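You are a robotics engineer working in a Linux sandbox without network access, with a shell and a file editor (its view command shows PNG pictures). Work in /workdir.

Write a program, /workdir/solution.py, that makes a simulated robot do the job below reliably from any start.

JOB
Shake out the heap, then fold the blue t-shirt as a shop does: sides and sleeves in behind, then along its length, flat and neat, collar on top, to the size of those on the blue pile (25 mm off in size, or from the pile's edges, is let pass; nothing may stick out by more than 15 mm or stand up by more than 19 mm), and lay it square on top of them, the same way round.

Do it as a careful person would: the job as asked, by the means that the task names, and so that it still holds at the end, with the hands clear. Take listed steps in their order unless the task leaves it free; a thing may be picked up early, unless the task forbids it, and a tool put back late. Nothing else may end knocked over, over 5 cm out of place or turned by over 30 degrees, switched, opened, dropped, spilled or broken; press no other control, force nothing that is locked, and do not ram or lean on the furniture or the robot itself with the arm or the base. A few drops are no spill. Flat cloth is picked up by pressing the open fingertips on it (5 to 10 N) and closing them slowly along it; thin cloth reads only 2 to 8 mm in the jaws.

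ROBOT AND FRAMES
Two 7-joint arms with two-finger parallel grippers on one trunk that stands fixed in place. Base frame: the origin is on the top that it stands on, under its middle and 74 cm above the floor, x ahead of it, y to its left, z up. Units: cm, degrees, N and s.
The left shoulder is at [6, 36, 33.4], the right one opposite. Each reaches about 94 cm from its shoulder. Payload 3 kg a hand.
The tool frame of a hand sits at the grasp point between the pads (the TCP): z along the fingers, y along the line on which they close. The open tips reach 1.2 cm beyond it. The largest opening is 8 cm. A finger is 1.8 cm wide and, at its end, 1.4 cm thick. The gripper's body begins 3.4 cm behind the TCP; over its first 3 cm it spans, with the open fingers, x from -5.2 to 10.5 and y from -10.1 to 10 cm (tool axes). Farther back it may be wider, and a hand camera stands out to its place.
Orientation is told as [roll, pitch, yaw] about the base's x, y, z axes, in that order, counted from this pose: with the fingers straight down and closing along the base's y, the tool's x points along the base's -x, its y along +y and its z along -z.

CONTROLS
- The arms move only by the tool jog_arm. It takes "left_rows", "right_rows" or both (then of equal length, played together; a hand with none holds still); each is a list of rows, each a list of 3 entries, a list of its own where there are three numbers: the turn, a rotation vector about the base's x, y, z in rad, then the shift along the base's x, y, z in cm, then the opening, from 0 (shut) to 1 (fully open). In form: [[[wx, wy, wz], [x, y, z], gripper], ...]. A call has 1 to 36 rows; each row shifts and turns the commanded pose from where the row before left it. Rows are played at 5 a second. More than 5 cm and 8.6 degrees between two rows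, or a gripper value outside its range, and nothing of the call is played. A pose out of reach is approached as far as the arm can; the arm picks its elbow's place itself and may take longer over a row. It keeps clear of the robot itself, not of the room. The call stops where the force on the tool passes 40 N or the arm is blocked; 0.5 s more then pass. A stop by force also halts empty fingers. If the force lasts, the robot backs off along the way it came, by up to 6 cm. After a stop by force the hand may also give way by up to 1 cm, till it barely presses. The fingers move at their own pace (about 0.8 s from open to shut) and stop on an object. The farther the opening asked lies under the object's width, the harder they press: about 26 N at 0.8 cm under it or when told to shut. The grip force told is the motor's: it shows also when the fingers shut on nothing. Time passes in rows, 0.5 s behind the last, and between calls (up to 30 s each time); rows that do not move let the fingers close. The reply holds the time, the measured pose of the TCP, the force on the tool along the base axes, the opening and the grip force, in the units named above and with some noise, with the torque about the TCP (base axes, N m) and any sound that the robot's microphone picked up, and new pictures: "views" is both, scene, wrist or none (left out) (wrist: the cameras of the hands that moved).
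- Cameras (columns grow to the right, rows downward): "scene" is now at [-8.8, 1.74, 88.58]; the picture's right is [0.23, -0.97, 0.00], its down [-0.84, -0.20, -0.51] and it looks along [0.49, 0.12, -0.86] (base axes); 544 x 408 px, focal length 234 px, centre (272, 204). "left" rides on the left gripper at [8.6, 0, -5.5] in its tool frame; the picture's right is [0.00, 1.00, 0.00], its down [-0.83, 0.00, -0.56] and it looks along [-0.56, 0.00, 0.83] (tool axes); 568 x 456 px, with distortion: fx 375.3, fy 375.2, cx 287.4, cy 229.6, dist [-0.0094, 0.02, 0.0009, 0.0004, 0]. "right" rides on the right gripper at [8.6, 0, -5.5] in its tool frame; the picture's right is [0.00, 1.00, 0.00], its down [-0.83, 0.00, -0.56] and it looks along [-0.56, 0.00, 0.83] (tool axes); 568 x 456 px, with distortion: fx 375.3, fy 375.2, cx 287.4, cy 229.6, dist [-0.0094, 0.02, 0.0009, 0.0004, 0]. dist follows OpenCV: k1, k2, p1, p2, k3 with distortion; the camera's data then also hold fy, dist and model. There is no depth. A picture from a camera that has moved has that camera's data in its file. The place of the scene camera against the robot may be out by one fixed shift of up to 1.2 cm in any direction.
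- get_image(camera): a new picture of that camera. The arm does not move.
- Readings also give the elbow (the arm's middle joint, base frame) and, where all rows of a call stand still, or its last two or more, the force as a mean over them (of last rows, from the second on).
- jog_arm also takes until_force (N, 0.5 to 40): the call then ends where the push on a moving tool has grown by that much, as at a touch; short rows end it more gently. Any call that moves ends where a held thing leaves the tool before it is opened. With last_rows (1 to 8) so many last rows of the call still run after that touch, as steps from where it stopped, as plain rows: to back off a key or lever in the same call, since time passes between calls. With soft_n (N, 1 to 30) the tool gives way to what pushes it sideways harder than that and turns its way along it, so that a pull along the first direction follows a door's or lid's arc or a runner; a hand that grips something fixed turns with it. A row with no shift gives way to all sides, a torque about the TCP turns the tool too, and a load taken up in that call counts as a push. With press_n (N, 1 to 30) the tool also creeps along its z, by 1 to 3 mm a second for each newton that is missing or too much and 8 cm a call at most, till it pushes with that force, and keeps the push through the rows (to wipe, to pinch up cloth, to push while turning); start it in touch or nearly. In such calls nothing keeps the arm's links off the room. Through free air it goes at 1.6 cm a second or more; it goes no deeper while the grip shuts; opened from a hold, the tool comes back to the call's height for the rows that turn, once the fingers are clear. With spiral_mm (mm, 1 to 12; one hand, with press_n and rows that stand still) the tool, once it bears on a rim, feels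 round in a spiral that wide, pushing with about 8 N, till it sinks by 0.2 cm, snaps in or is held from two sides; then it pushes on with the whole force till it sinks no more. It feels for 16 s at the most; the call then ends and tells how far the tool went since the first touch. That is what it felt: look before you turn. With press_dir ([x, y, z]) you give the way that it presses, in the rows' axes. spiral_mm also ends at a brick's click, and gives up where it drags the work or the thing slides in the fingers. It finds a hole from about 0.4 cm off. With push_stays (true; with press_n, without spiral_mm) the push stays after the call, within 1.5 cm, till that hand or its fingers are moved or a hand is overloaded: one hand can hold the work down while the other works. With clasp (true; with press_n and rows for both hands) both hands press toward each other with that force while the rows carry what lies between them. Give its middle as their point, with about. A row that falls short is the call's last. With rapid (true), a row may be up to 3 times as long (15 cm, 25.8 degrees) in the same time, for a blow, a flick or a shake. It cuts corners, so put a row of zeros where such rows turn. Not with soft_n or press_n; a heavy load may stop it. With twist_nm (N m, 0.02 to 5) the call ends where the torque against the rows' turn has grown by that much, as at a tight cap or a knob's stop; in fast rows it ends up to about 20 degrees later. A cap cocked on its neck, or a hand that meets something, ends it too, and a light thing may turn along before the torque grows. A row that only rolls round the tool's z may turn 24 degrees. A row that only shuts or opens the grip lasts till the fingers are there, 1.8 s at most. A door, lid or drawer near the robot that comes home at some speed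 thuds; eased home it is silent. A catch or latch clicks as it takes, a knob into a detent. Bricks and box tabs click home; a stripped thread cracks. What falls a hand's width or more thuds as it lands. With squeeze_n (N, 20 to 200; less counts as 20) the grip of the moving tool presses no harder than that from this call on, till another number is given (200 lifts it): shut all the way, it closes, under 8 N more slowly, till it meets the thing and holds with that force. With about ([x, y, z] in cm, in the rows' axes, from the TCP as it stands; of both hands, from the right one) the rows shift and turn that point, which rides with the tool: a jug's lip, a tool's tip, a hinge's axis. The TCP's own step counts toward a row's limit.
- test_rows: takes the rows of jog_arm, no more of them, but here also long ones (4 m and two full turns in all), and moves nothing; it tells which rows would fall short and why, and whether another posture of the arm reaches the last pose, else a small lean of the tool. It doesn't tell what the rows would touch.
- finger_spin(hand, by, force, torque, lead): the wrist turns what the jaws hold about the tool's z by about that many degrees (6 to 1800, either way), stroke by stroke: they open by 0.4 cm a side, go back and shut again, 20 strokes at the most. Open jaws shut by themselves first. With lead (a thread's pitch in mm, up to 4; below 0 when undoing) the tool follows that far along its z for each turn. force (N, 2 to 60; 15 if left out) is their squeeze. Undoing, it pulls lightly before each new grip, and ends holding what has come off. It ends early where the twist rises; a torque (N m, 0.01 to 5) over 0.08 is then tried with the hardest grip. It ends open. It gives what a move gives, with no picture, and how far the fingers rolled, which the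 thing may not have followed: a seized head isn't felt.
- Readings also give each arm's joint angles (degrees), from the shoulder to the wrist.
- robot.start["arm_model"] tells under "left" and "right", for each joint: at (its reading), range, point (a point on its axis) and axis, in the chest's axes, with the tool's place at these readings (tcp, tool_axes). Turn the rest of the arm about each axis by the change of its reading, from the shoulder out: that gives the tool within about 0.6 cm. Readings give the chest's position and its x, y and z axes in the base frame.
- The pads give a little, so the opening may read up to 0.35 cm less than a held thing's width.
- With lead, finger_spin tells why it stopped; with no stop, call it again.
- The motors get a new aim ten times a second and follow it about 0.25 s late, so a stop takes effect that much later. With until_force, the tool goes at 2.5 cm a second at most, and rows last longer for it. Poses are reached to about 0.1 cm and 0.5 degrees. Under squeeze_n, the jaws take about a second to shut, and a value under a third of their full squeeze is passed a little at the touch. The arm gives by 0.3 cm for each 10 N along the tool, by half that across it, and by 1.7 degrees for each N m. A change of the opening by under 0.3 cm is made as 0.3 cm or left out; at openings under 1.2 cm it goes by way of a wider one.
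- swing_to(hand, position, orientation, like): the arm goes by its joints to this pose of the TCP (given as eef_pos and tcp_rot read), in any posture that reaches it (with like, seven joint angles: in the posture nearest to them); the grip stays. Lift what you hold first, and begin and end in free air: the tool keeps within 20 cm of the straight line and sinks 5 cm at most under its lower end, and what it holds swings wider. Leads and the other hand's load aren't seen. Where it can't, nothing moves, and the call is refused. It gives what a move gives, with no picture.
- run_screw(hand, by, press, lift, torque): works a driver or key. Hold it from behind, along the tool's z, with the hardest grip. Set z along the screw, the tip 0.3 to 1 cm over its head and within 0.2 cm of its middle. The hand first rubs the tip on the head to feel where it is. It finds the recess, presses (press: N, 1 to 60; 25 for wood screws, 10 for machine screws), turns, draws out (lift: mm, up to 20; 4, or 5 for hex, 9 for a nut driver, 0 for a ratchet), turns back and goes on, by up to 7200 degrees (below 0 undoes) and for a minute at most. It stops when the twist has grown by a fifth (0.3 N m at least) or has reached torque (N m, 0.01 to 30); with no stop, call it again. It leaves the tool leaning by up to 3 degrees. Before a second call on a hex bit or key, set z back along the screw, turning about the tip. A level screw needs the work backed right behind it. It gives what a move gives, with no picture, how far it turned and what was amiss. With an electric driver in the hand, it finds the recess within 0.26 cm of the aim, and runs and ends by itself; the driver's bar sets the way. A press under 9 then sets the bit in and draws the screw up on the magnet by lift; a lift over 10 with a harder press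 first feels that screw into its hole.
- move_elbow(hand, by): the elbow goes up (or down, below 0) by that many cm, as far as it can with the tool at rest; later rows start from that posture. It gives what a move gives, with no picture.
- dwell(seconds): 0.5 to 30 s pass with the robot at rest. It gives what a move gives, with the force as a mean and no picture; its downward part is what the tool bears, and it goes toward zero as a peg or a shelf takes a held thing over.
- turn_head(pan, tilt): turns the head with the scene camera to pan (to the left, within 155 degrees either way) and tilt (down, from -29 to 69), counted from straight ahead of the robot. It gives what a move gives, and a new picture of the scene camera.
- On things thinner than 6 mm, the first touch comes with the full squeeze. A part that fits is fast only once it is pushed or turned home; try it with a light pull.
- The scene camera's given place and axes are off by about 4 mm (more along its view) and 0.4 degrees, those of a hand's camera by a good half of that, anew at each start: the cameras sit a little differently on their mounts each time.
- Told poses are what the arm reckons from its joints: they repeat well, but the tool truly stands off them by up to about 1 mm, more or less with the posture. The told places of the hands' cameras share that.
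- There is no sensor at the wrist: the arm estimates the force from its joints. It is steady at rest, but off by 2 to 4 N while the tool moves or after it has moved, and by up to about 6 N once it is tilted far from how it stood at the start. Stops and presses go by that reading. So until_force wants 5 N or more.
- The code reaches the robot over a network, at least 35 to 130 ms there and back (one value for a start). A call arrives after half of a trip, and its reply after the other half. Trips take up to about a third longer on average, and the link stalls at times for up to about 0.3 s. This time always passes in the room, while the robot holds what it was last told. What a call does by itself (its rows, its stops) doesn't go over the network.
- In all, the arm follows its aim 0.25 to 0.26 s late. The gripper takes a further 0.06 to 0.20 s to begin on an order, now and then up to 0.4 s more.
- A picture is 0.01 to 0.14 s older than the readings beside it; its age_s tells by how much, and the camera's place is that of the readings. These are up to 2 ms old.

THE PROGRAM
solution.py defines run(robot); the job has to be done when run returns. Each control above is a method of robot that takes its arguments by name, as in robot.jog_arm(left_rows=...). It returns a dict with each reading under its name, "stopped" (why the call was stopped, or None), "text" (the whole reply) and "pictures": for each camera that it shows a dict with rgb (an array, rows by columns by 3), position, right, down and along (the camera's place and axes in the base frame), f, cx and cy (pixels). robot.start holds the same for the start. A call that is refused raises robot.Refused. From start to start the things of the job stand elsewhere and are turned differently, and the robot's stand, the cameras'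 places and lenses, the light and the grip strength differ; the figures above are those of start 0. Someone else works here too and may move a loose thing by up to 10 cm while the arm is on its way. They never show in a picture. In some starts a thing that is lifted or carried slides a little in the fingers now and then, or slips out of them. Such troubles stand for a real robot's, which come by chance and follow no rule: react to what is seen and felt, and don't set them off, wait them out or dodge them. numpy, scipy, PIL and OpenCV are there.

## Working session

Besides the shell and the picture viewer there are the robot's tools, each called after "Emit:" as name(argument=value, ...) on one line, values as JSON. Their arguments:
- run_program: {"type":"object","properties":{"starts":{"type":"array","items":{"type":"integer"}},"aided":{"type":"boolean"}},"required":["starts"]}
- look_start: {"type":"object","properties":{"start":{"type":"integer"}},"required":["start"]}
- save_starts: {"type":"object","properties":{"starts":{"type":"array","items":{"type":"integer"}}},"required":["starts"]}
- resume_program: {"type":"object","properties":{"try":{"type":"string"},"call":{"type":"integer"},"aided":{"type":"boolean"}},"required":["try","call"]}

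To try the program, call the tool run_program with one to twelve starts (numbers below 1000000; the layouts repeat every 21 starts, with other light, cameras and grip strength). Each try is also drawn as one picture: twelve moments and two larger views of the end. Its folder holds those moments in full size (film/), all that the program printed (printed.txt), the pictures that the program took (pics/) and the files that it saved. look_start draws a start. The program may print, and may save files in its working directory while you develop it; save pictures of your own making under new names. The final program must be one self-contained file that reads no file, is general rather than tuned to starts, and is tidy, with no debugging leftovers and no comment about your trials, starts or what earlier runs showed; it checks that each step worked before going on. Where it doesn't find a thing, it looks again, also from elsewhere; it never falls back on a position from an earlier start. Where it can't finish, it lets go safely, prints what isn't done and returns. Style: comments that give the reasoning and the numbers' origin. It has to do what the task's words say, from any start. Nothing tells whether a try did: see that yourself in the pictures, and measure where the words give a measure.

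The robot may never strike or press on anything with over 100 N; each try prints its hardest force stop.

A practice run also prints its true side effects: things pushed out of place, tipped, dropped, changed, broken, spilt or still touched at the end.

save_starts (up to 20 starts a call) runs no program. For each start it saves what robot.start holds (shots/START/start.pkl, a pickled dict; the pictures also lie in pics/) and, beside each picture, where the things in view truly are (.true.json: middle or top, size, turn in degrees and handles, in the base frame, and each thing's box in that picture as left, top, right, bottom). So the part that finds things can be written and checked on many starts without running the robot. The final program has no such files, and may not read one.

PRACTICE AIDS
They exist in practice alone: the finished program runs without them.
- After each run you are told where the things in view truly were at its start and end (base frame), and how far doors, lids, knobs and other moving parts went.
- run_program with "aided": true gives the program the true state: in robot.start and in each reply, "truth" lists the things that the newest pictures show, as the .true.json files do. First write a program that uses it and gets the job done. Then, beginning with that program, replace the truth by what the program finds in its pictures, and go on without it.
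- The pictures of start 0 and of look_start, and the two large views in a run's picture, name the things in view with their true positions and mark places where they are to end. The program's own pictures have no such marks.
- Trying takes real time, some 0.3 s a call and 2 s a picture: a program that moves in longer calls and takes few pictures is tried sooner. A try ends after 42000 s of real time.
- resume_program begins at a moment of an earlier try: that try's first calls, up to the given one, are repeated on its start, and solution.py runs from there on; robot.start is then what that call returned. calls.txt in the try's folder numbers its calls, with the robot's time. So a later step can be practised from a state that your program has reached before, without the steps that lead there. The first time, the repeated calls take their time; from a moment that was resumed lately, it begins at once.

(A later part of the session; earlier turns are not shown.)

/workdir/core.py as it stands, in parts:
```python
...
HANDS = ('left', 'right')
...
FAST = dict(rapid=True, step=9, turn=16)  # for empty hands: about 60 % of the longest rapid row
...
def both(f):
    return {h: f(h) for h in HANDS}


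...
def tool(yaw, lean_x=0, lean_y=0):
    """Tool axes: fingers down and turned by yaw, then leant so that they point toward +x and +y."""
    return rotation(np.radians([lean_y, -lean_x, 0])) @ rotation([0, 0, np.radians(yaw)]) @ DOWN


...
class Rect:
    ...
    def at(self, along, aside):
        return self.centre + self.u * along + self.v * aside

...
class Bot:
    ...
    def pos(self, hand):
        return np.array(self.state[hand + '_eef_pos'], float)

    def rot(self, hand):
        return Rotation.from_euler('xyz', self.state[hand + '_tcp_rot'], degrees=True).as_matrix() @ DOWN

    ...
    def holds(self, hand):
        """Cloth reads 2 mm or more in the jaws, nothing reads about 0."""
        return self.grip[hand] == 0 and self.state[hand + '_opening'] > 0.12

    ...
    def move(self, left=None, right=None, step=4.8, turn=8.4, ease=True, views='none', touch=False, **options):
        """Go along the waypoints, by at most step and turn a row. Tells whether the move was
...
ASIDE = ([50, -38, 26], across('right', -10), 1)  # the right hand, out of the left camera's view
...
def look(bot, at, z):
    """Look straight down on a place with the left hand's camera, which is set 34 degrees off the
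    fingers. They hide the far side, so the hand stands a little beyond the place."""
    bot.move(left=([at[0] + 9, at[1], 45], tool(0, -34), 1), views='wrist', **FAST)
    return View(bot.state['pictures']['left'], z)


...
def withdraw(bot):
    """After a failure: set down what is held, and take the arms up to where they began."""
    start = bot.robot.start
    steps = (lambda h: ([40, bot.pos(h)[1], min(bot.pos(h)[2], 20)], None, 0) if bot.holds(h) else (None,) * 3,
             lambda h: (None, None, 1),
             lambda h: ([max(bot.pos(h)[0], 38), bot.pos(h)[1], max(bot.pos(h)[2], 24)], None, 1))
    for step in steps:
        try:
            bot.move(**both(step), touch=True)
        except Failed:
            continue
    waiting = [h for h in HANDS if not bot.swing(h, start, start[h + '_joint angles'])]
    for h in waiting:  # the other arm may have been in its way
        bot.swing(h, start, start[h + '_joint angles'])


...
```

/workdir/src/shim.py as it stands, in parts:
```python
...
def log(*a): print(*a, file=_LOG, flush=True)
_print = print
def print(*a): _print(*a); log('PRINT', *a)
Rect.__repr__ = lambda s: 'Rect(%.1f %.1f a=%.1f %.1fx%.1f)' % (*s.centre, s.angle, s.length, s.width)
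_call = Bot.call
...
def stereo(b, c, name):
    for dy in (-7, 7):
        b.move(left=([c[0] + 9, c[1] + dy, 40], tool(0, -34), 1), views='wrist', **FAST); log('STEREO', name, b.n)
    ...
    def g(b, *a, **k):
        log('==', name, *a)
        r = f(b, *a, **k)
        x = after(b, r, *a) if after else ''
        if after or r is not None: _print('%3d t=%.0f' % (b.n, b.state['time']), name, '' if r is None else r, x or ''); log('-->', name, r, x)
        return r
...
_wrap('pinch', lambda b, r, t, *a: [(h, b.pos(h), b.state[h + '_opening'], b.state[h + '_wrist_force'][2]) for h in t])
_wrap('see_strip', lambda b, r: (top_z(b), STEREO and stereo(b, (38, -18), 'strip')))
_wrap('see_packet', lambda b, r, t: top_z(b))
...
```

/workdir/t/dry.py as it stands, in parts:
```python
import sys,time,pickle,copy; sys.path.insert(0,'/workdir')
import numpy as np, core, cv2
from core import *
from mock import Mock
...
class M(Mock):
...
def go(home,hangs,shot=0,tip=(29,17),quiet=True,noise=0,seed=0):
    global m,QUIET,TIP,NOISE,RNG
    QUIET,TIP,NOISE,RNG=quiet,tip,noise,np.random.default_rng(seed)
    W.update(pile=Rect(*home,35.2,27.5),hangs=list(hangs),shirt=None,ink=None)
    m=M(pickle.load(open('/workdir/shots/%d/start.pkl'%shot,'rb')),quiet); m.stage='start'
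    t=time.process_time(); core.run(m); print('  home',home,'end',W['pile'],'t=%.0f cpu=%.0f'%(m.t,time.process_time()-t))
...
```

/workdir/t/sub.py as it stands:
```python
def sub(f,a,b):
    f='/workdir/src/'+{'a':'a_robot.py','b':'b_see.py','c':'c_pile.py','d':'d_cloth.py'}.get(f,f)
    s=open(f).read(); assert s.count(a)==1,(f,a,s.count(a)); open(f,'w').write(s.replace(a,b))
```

```bash
cd /workdir/t && cat > dry3.py <<'EOF'
from dry import *
import dry
J=M.jog_arm
def flaky(s,**k):
    r=J(s,**k); s.n=getattr(s,'n',0)+1
    if s.n in FAIL:
        print('   >> injected',FAIL[s.n],'in',s.stage)
        if FAIL[s.n]=='stop': r['stopped']='blocked'
        else: s.empty=FAIL[s.n]
    for h in HANDS:
        if getattr(s,'empty',None)==h:
            if s.g[h]>0: s.empty=None
            else: r[h+'_opening']=0.0
    return r
M.jog_arm=flaky
for i,n in enumerate(range(int(sys.argv[1]),100,int(sys.argv[2]))):
    FAIL={n:['stop','left','right'][i%3]}; print('#',n)
    go(((35.1,51.9),1.7),['diagonal','side']*6,shot=i%20)
EOF
timeout 550 python3 dry3.py 4 4 2>&1 | grep -v "^   push\|^The shirt lies" | cut -c1-170
```

```text
# 4
   >> injected stop in pick_up
Setting the shirt down: blocked
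  home ((35.1, 51.9), 1.7) end Rect(35.1 51.9 a=1.7 35.2x27.5) t=217 cpu=4
# 8
   >> injected left in take_lowest
  home ((35.1, 51.9), 1.7) end Rect(35.1 51.9 a=1.7 35.2x27.5) t=205 cpu=3
# 12
   >> injected right in take_lowest
  home ((35.1, 51.9), 1.7) end Rect(35.1 51.9 a=1.7 35.2x27.5) t=219 cpu=4
# 16
   >> injected stop in hold_up
Setting the shirt down: blocked
  home ((35.1, 51.9), 1.7) end Rect(35.1 51.9 a=1.7 35.2x27.5) t=222 cpu=4
# 20
   >> injected left in change_corner
  home ((35.1, 51.9), 1.7) end Rect(35.1 51.9 a=1.7 35.2x27.5) t=220 cpu=4
# 24
   >> injected right in hold_up
Taking hold again: the right hand has no cloth
  home ((35.1, 51.9), 1.7) end Rect(35.1 51.9 a=1.7 35.2x27.5) t=244 cpu=4
# 28
   >> injected stop in lay_face_up
Attempt 1 failed: blocked
  home ((35.1, 51.9), 1.7) end Rect(35.1 51.9 a=1.7 35.2x27.5) t=269 cpu=5
# 32
   >> injected left in fold_sides
  home ((35.1, 51.9), 1.7) end Rect(35.1 51.9 a=1.7 35.2x27.5) t=206 cpu=4
# 36
   >> injected right in fold_sides
Attempt 1 failed: the right hand has no cloth
  home ((35.1, 51.9), 1.7) end Rect(35.1 51.9 a=1.7 35.2x27.5) t=284 cpu=5
# 40
   >> injected stop in fold_length
Attempt 1 failed: blocked
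fold_length    t=83 left [38. -7. 24.] q [  15    5   40  129  -11   45 -118] min x 13 min y 0 q4 137 GAP 0.4 4 1 
fold_length    t=83 right [52. -8. 24.] q [  11   15   19  112    6   71 -152] min x 21 min y -30 q4 115 GAP 0.4 4 1 
  home ((35.1, 51.9), 1.7) end Rect(35.1 51.9 a=1.7 35.2x27.5) t=291 cpu=5
# 44
   >> injected left in fold_length
Attempt 1 failed: the left hand has no cloth
fold_length    t=88 left [ 28. -29.  24.] q [  58   21   14  116    2   13 -113] min x 14 min y -12 q4 116 GAP -1.2 4 1 
fold_length    t=88 right [ 40. -30.  20.] q [  -7  -12   16  150    7   61 -176] min x 8 min y -35 q4 150 GAP -1.2 4 1 
fold_length    t=90 left [ 28. -29.  24.] q [  58   21   14  116    2   13 -113] min x 14 min y -12 q4 116 GAP -1.2 4 1 
fold_length    t=90 right [ 40. -30.  20.] q [  -7  -12   16  150    7   61 -176] min x 8 min y -34 q4 150 GAP -1.2 4 1 
fold_length    t=90 left [ 38. -29.  24.] q [  47   28   18  106    6   18 -124] min x 16 min y -13 q4 114 GAP -5.0 4 1 
fold_length    t=90 right [ 40. -30.  24.] q [  -7  -16   16  148    8   68 -176] min x 5 min y -34 q4 150 GAP -5.0 4 1 
  home ((35.1, 51.9), 1.7) end Rect(35.1 51.9 a=1.7 35.2x27.5) t=298 cpu=6
# 48
   >> injected right in fold_length
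  home ((35.1, 51.9), 1.7) end Rect(35.1 51.9 a=1.7 35.2x27.5) t=206 cpu=4
# 52
   >> injected stop in push
A push went wrong: blocked
  home ((35.1, 51.9), 1.7) end Rect(35.1 51.9 a=1.7 35.2x27.5) t=217 cpu=4
# 56
   >> injected left in push
  home ((35.1, 51.9), 1.7) end Rect(35.1 51.9 a=1.7 35.2x27.5) t=207 cpu=4
# 60
   >> injected right in push
  home ((35.1, 51.9), 1.7) end Rect(35.1 51.9 a=1.7 35.2x27.5) t=207 cpu=4
# 64
   >> injected stop in push
A push went wrong: blocked
  home ((35.1, 51.9), 1.7) end Rect(35.1 51.9 a=1.7 35.2x27.5) t=220 cpu=4
# 68
   >> injected left in push
  home ((35.1, 51.9), 1.7) end Rect(35.1 51.9 a=1.7 35.2x27.5) t=207 cpu=4
# 72
   >> injected right in draw_onto_pile
  home ((35.1, 51.9), 1.7) end Rect(35.1 51.9 a=1.7 35.2x27.5) t=209 cpu=4
# 76
   >> injected stop in draw_onto_pile
Attempt 1 failed: blocked
draw_onto_pile    t=155 left [40. 32.  8.] q [ -12    7   21  155  -27   36 -147] min x 18 min y 31 q4 155 GAP -10.3 1 1 
draw_onto_pile    t=155 right [40. 32.  8.] q [  49   51   17   86  -20   29 -106] min x 20 min y -12 q4 96 GAP -10.3 1 1 
draw_onto_pile    t=156 left [40. 32.  8.] q [ -12    7   21  155  -27   36 -147] min x 18 min y 31 q4 155 GAP -10.3 1 1 
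draw_onto_pile    t=156 right [40. 32.  8.] q [  49   51   17   86  -20   29 -106] min x 24 min y -12 q4 86 GAP -10.3 1 1 
draw_onto_pile    t=157 left [40. 32. 24.] q [ -10  -21   23  152   -5   62 -167] min x 2 min y 28 q4 156 GAP -10.4 1 1 
draw_onto_pile    t=157 right [40. 32. 24.] q [  45   37   22   87  -15   44 -109] min x 21 min y -16 q4 88 GAP -10.4 1 1 
  home ((35.1, 51.9), 1.7) end Rect(35.1 51.9 a=1.7 35.2x27.5) t=422 cpu=7
# 80
   >> injected left in check_stack
  home ((35.1, 51.9), 1.7) end Rect(35.1 51.9 a=1.7 35.2x27.5) t=203 cpu=4
# 84
   >> injected right in push
  home ((35.1, 51.9), 1.7) end Rect(35.1 51.9 a=1.7 35.2x27.5) t=205 cpu=4
# 88
   >> injected stop in push
A push went wrong: blocked
  home ((35.1, 51.9), 1.7) end Rect(35.1 51.9 a=1.7 35.2x27.5) t=216 cpu=4
# 92
   >> injected left in push
  home ((35.1, 51.9), 1.7) end Rect(35.1 51.9 a=1.7 35.2x27.5) t=205 cpu=4
# 96
   >> injected right in push
  home ((35.1, 51.9), 1.7) end Rect(35.1 51.9 a=1.7 35.2x27.5) t=206 cpu=4
```

```bash
cd /workdir/t && sed -e 's/^import numpy as np, core, cv2/import numpy as np, cv2, solution as core/; s/^from core import \*/from solution import both,Rect,MAP,heading,HANDS/' dry.py > dry_s.py && python3 -c "
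from dry_s import *
go(((35.1,51.9),1.7),['diagonal','side'])" | cut -c1-200; tail -5 log.txt | cut -c1-200
```

```text
Traceback (most recent call last):
  File "<string>", line 3, in <module>
    go(((35.1,51.9),1.7),['diagonal','side'])
    ~~^^^^^^^^^^^^^^^^^^^^^^^^^^^^^^^^^^^^^^^
  File "/workdir/t/dry_s.py", line 63, in go
    t=time.process_time(); core.run(m); print('  home',home,'end',W['pile'],'t=%.0f cpu=%.0f'%(m.t,time.process_time()-t))
                           ~~~~~~~~^^^
  File "/workdir/solution.py", line 1041, in run
    bot.call('turn_head', pan=0, tilt=55)  # takes in the table and a shirt held up over it
    ~~~~~~~~^^^^^^^^^^^^^^^^^^^^^^^^^^^^^
  File "/workdir/solution.py", line 1076, in _logged
    log(s.n, name, 't=%.1f real=%.0f' % (st['time'], _time.time() - t), *[x for h in HANDS for x in (h[0].upper(), st[h + '_eef_pos'], np.round(st[h + '_tcp_rot']).astype(int).tolist(), st[h + '_opening'], 'F', st[h + '_wrist_force'], 'E', np.round(st[h + '_elbow']).astype(int).tolist())], st.get('stopped') or '')
    ~~~^^^^^^^^^^^^^^^^^^^^^^^^^^^^^^^^^^^^^^^^^^^^^^^^^^^^^^^^^^^^^^^^^^^^^^^^^^^^^^^^^^^^^^^^^^^^^^^^^^^^^^^^^^^^^^^^^^^^^^^^^^^^^^^^^^^^^^^^^^^^^^^^^^^^^^^^^^^^^^^^^^^^^^^^^^^^^^^^^^^^^^^^^^^^^^^^^^^^^^^^^^^^^^^^^^^^^^^^^^^^^^^^^^^^^^^^^^^^^^^^^^^^^^^^^^^^^^^^^^^^^^^^^^^^^^^^^^^^^^^^^^^^^^^^^^^^^^^^^^^^^^^^^^^^
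  File "/workdir/solution.py", line 1065, in log
    def log(*a): print(*a, file=_LOG, flush=True)
                 ~~~~~^^^^^^^^^^^^^^^^^^^^^^^^^^^
TypeError: print() got an unexpected keyword argument 'file'
```

```bash
cd /workdir/t && python3 - <<'EOF'
from sub import sub
sub('shim.py',"""def log(*a): print(*a, file=_LOG, flush=True)
_print = print
""","""_print = print
def log(*a): _print(*a, file=_LOG, flush=True)
""")
sub('d',"""    start = bot.robot.start
    steps = (lambda h: ([40, bot.pos(h)[1], min(bot.pos(h)[2], 20)], None, 0) if bot.holds(h) else (None,) * 3,
             lambda h: (None, None, 1),
             lambda h: ([max(bot.pos(h)[0], 38), bot.pos(h)[1], max(bot.pos(h)[2], 24)], None, 1))
    for step in steps:
        try:
            bot.move(**both(step), touch=True)
        except Failed:
            continue
""","""    start, at = bot.robot.start, both(bot.pos)
    back = max(0, np.mean([at[h][0] for h in HANDS]) - 40)  # so that nothing falls over the far edge
    down = {h: ([at[h][0] - back, at[h][1], min(at[h][2], 20)], bot.rot(h), 0) for h in HANDS if bot.holds(h)}
    for step in (lambda h: down.get(h, (None, None, None)),
                 lambda h: (None, None, 1),
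                 lambda h: ([*bot.pos(h)[:2], max(bot.pos(h)[2], 22)], bot.rot(h), 1)):
        try:
            bot.move(**both(step), touch=True)
        except Failed:
            continue
""")
EOF
../mk src/shim.py; python3 -c "
from dry_s import *
go(((35.1,51.9),1.7),['diagonal','side'])" | cut -c1-200; timeout 550 python3 dry3.py 24 4 2>&1 | grep -v "^   push\|^The shirt lies\|  home" | cut -c1-170
```

```text
  2 t=3 find_pile Rect(35.1 51.9 a=1.7 35.2x27.5) 
  8 t=12 pinch  [('right', array([31.6, 15.7,  1.5]), 0.4, 0.0)]
 14 t=24 pinch  [('left', array([46.9, -0.9,  1.3]), 0.4, 0.0)]
 19 t=34 hold_up ('diagonal', False, np.float64(49.0)) ('', np.float64(18.0), array([ 5, 15, 23, 49, 49, 49, 49, 47, 45, 36]), 'span 66.0')
 24 t=42 pinch  [('right', array([20.1,  8.5,  1.3]), 0.4, 0.0)]
 27 t=50 hold_up ('side', True, np.float64(41.9)) ('', np.float64(3.0), array([40, 41, 43, 46, 47, 49, 52, 67, 64, 54]), 'span 54.6')
 30 t=59 fold_line {'left': array([43.3, 22.8]), 'right': array([ 38.5, -34.8])} 
 34 t=64 pinch  [('left', array([43.3, 21.1,  1.2]), 0.4, 0.0), ('right', array([ 38.5, -33.2,   1.4]), 0.4, 0.0)]
see_strip    t=78 left [ 47. -25.  40.] q [29 33 29 71 13 73 43] min x 17 min y -11 q4 86 GAP -0.4 3 1 
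 41 t=80 see_strip (Rect(39.9 -24.7 a=89.6 34.3x26.5), array([ 2.4, -0.1])) ('top_z None', None)
 46 t=87 pinch  [('left', array([28.4, -7.5,  1.5]), 0.4, 0.0), ('right', array([51.6, -7.6,  1.6]), 0.4, 0.0)]
 53 t=100 see_packet Rect(40.1 -25.4 a=90.0 33.2x26.8) top_z None
 55 t=103 see_pile  (Rect(35.1 51.9 a=1.7 35.2x27.5), [])
   push -90 -> Rect(45.0 24.0 a=18.0 35.2x27.5)
 61 t=118 see_pile  (Rect(45.0 24.0 a=18.2 35.2x27.5), [])
   push 90 -> Rect(35.7 34.9 a=88.0 35.2x27.5)
 67 t=132 see_pile  (Rect(35.7 34.9 a=88.0 35.2x27.5), [])
   push 180 -> Rect(39.7 17.9 a=90.0 35.2x27.5)
 73 t=144 see_pile  (Rect(39.6 17.8 a=90.0 35.2x27.5), [])
 74 t=146 see_packet Rect(40.1 -25.4 a=90.0 33.2x26.8) top_z None
 79 t=152 pinch  [('left', array([ 51.9, -11. ,   1.7]), 0.4, 0.0), ('right', array([ 28.4, -10.9,   1.6]), 0.4, 0.0)]
 88 t=167 check_stack  ('top_z None', None)
   push 0 -> Rect(45.1 59.9 a=88.0 35.2x27.5)
 94 t=183 see_pile  (Rect(45.1 59.9 a=88.0 35.2x27.5), [])
   push 180 -> Rect(35.6 44.9 a=1.7 35.2x27.5)
100 t=199 see_pile  (Rect(35.6 44.9 a=1.7 35.2x27.5), [])
   push 90 -> Rect(35.1 51.9 a=1.7 35.2x27.5)
106 t=210 see_pile  (Rect(35.1 51.9 a=1.7 35.2x27.5), [])
108 t=211 return_pile  ('top_z None', None)
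The shirt lies folded on the pile.
  home ((35.1, 51.9), 1.7) end Rect(35.1 51.9 a=1.7 35.2x27.5) t=211 cpu=4
# 24
   >> injected stop in hold_up
Setting the shirt down: blocked
# 28
   >> injected left in lay_face_up
# 32
   >> injected right in fold_sides
# 36
   >> injected stop in fold_sides
Attempt 1 failed: blocked
# 40
   >> injected left in fold_length
# 44
   >> injected right in fold_length
Attempt 1 failed: the right hand has no cloth
# 48
   >> injected stop in fold_length
Attempt 1 failed: blocked
# 52
   >> injected left in push
# 56
   >> injected right in push
# 60
   >> injected stop in push
A push went wrong: blocked
see_packet    t=160 left [ 49. -13.  45.] q [24 24 23 72 16 93 42] min x 17 min y -2 q4 92 GAP 0.4 3 1 
draw_onto_pile    t=163 left [52.  3. 24.] q [   0   17   36  113   -3   63 -143] min x 21 min y -1 q4 113 GAP 0.9 3 1 
draw_onto_pile    t=163 right [ 28. -25.  24.] q [  18  -32   10  162    3   74 -157] min x -4 min y -38 q4 162 GAP 0.9 3 1 
# 64
   >> injected left in push
# 68
   >> injected right in push
# 72
   >> injected stop in draw_onto_pile
Attempt 1 failed: blocked
# 76
   >> injected left in draw_onto_pile
Attempt 1 failed: the left hand has no cloth
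# 80
   >> injected right in check_stack
# 84
   >> injected stop in push
A push went wrong: blocked
# 88
   >> injected left in push
# 92
   >> injected right in push
# 96
   >> injected stop in push
A push went wrong: blocked
```

```bash
cd /workdir/t && python3 - <<'EOF'
from sub import sub
sub('b',"bot.move(left=([at[0] + 9, at[1], 45], tool(0, -34), 1), views='wrist', **FAST)","bot.move(left=([at[0] + 9, at[1], 45], tool(0, -34), 1), right=ASIDE, views='wrist', **FAST)")
sub('shim.py',"stereo(b, (38, -18), 'strip')","stereo(b, (38, -12), 'strip')")
EOF
../mk src/shim.py; python3 -c "
from dry_s import *
go(((35.1,51.9),1.7),['diagonal','side'])" | grep -v pinch | cut -c1-200 | tail -22
```

```text
 27 t=51 hold_up ('side', True, np.float64(41.9)) ('', np.float64(3.0), array([40, 41, 43, 46, 47, 49, 52, 67, 64, 54]), 'span 54.6')
 30 t=60 fold_line {'left': array([43.3, 22.8]), 'right': array([ 38.5, -34.8])} 
 41 t=80 see_strip (Rect(39.9 -24.7 a=89.6 34.3x26.5), array([ 2.4, -0.1])) ('top_z None', None)
 53 t=100 see_packet Rect(40.1 -25.4 a=90.0 33.2x26.8) top_z None
 54 t=102 see_pile  (Rect(35.1 51.9 a=1.7 35.2x27.5), [])
   push -90 -> Rect(45.0 24.0 a=18.0 35.2x27.5)
 60 t=117 see_pile  (Rect(45.0 24.0 a=18.2 35.2x27.5), [])
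   push 90 -> Rect(35.7 34.9 a=88.0 35.2x27.5)
 66 t=131 see_pile  (Rect(35.7 34.9 a=88.0 35.2x27.5), [])
   push 180 -> Rect(39.7 17.9 a=90.0 35.2x27.5)
 72 t=143 see_pile  (Rect(39.6 17.8 a=90.0 35.2x27.5), [])
 73 t=144 see_packet Rect(40.1 -25.4 a=90.0 33.2x26.8) top_z None
 87 t=166 check_stack  ('top_z None', None)
   push 0 -> Rect(45.1 59.9 a=88.0 35.2x27.5)
 93 t=181 see_pile  (Rect(45.1 59.9 a=88.0 35.2x27.5), [])
   push 180 -> Rect(35.6 44.9 a=1.7 35.2x27.5)
 99 t=197 see_pile  (Rect(35.6 44.9 a=1.7 35.2x27.5), [])
   push 90 -> Rect(35.1 51.9 a=1.7 35.2x27.5)
105 t=208 see_pile  (Rect(35.1 51.9 a=1.7 35.2x27.5), [])
107 t=210 return_pile  ('top_z None', None)
The shirt lies folded on the pile.
  home ((35.1, 51.9), 1.7) end Rect(35.1 51.9 a=1.7 35.2x27.5) t=210 cpu=4
```

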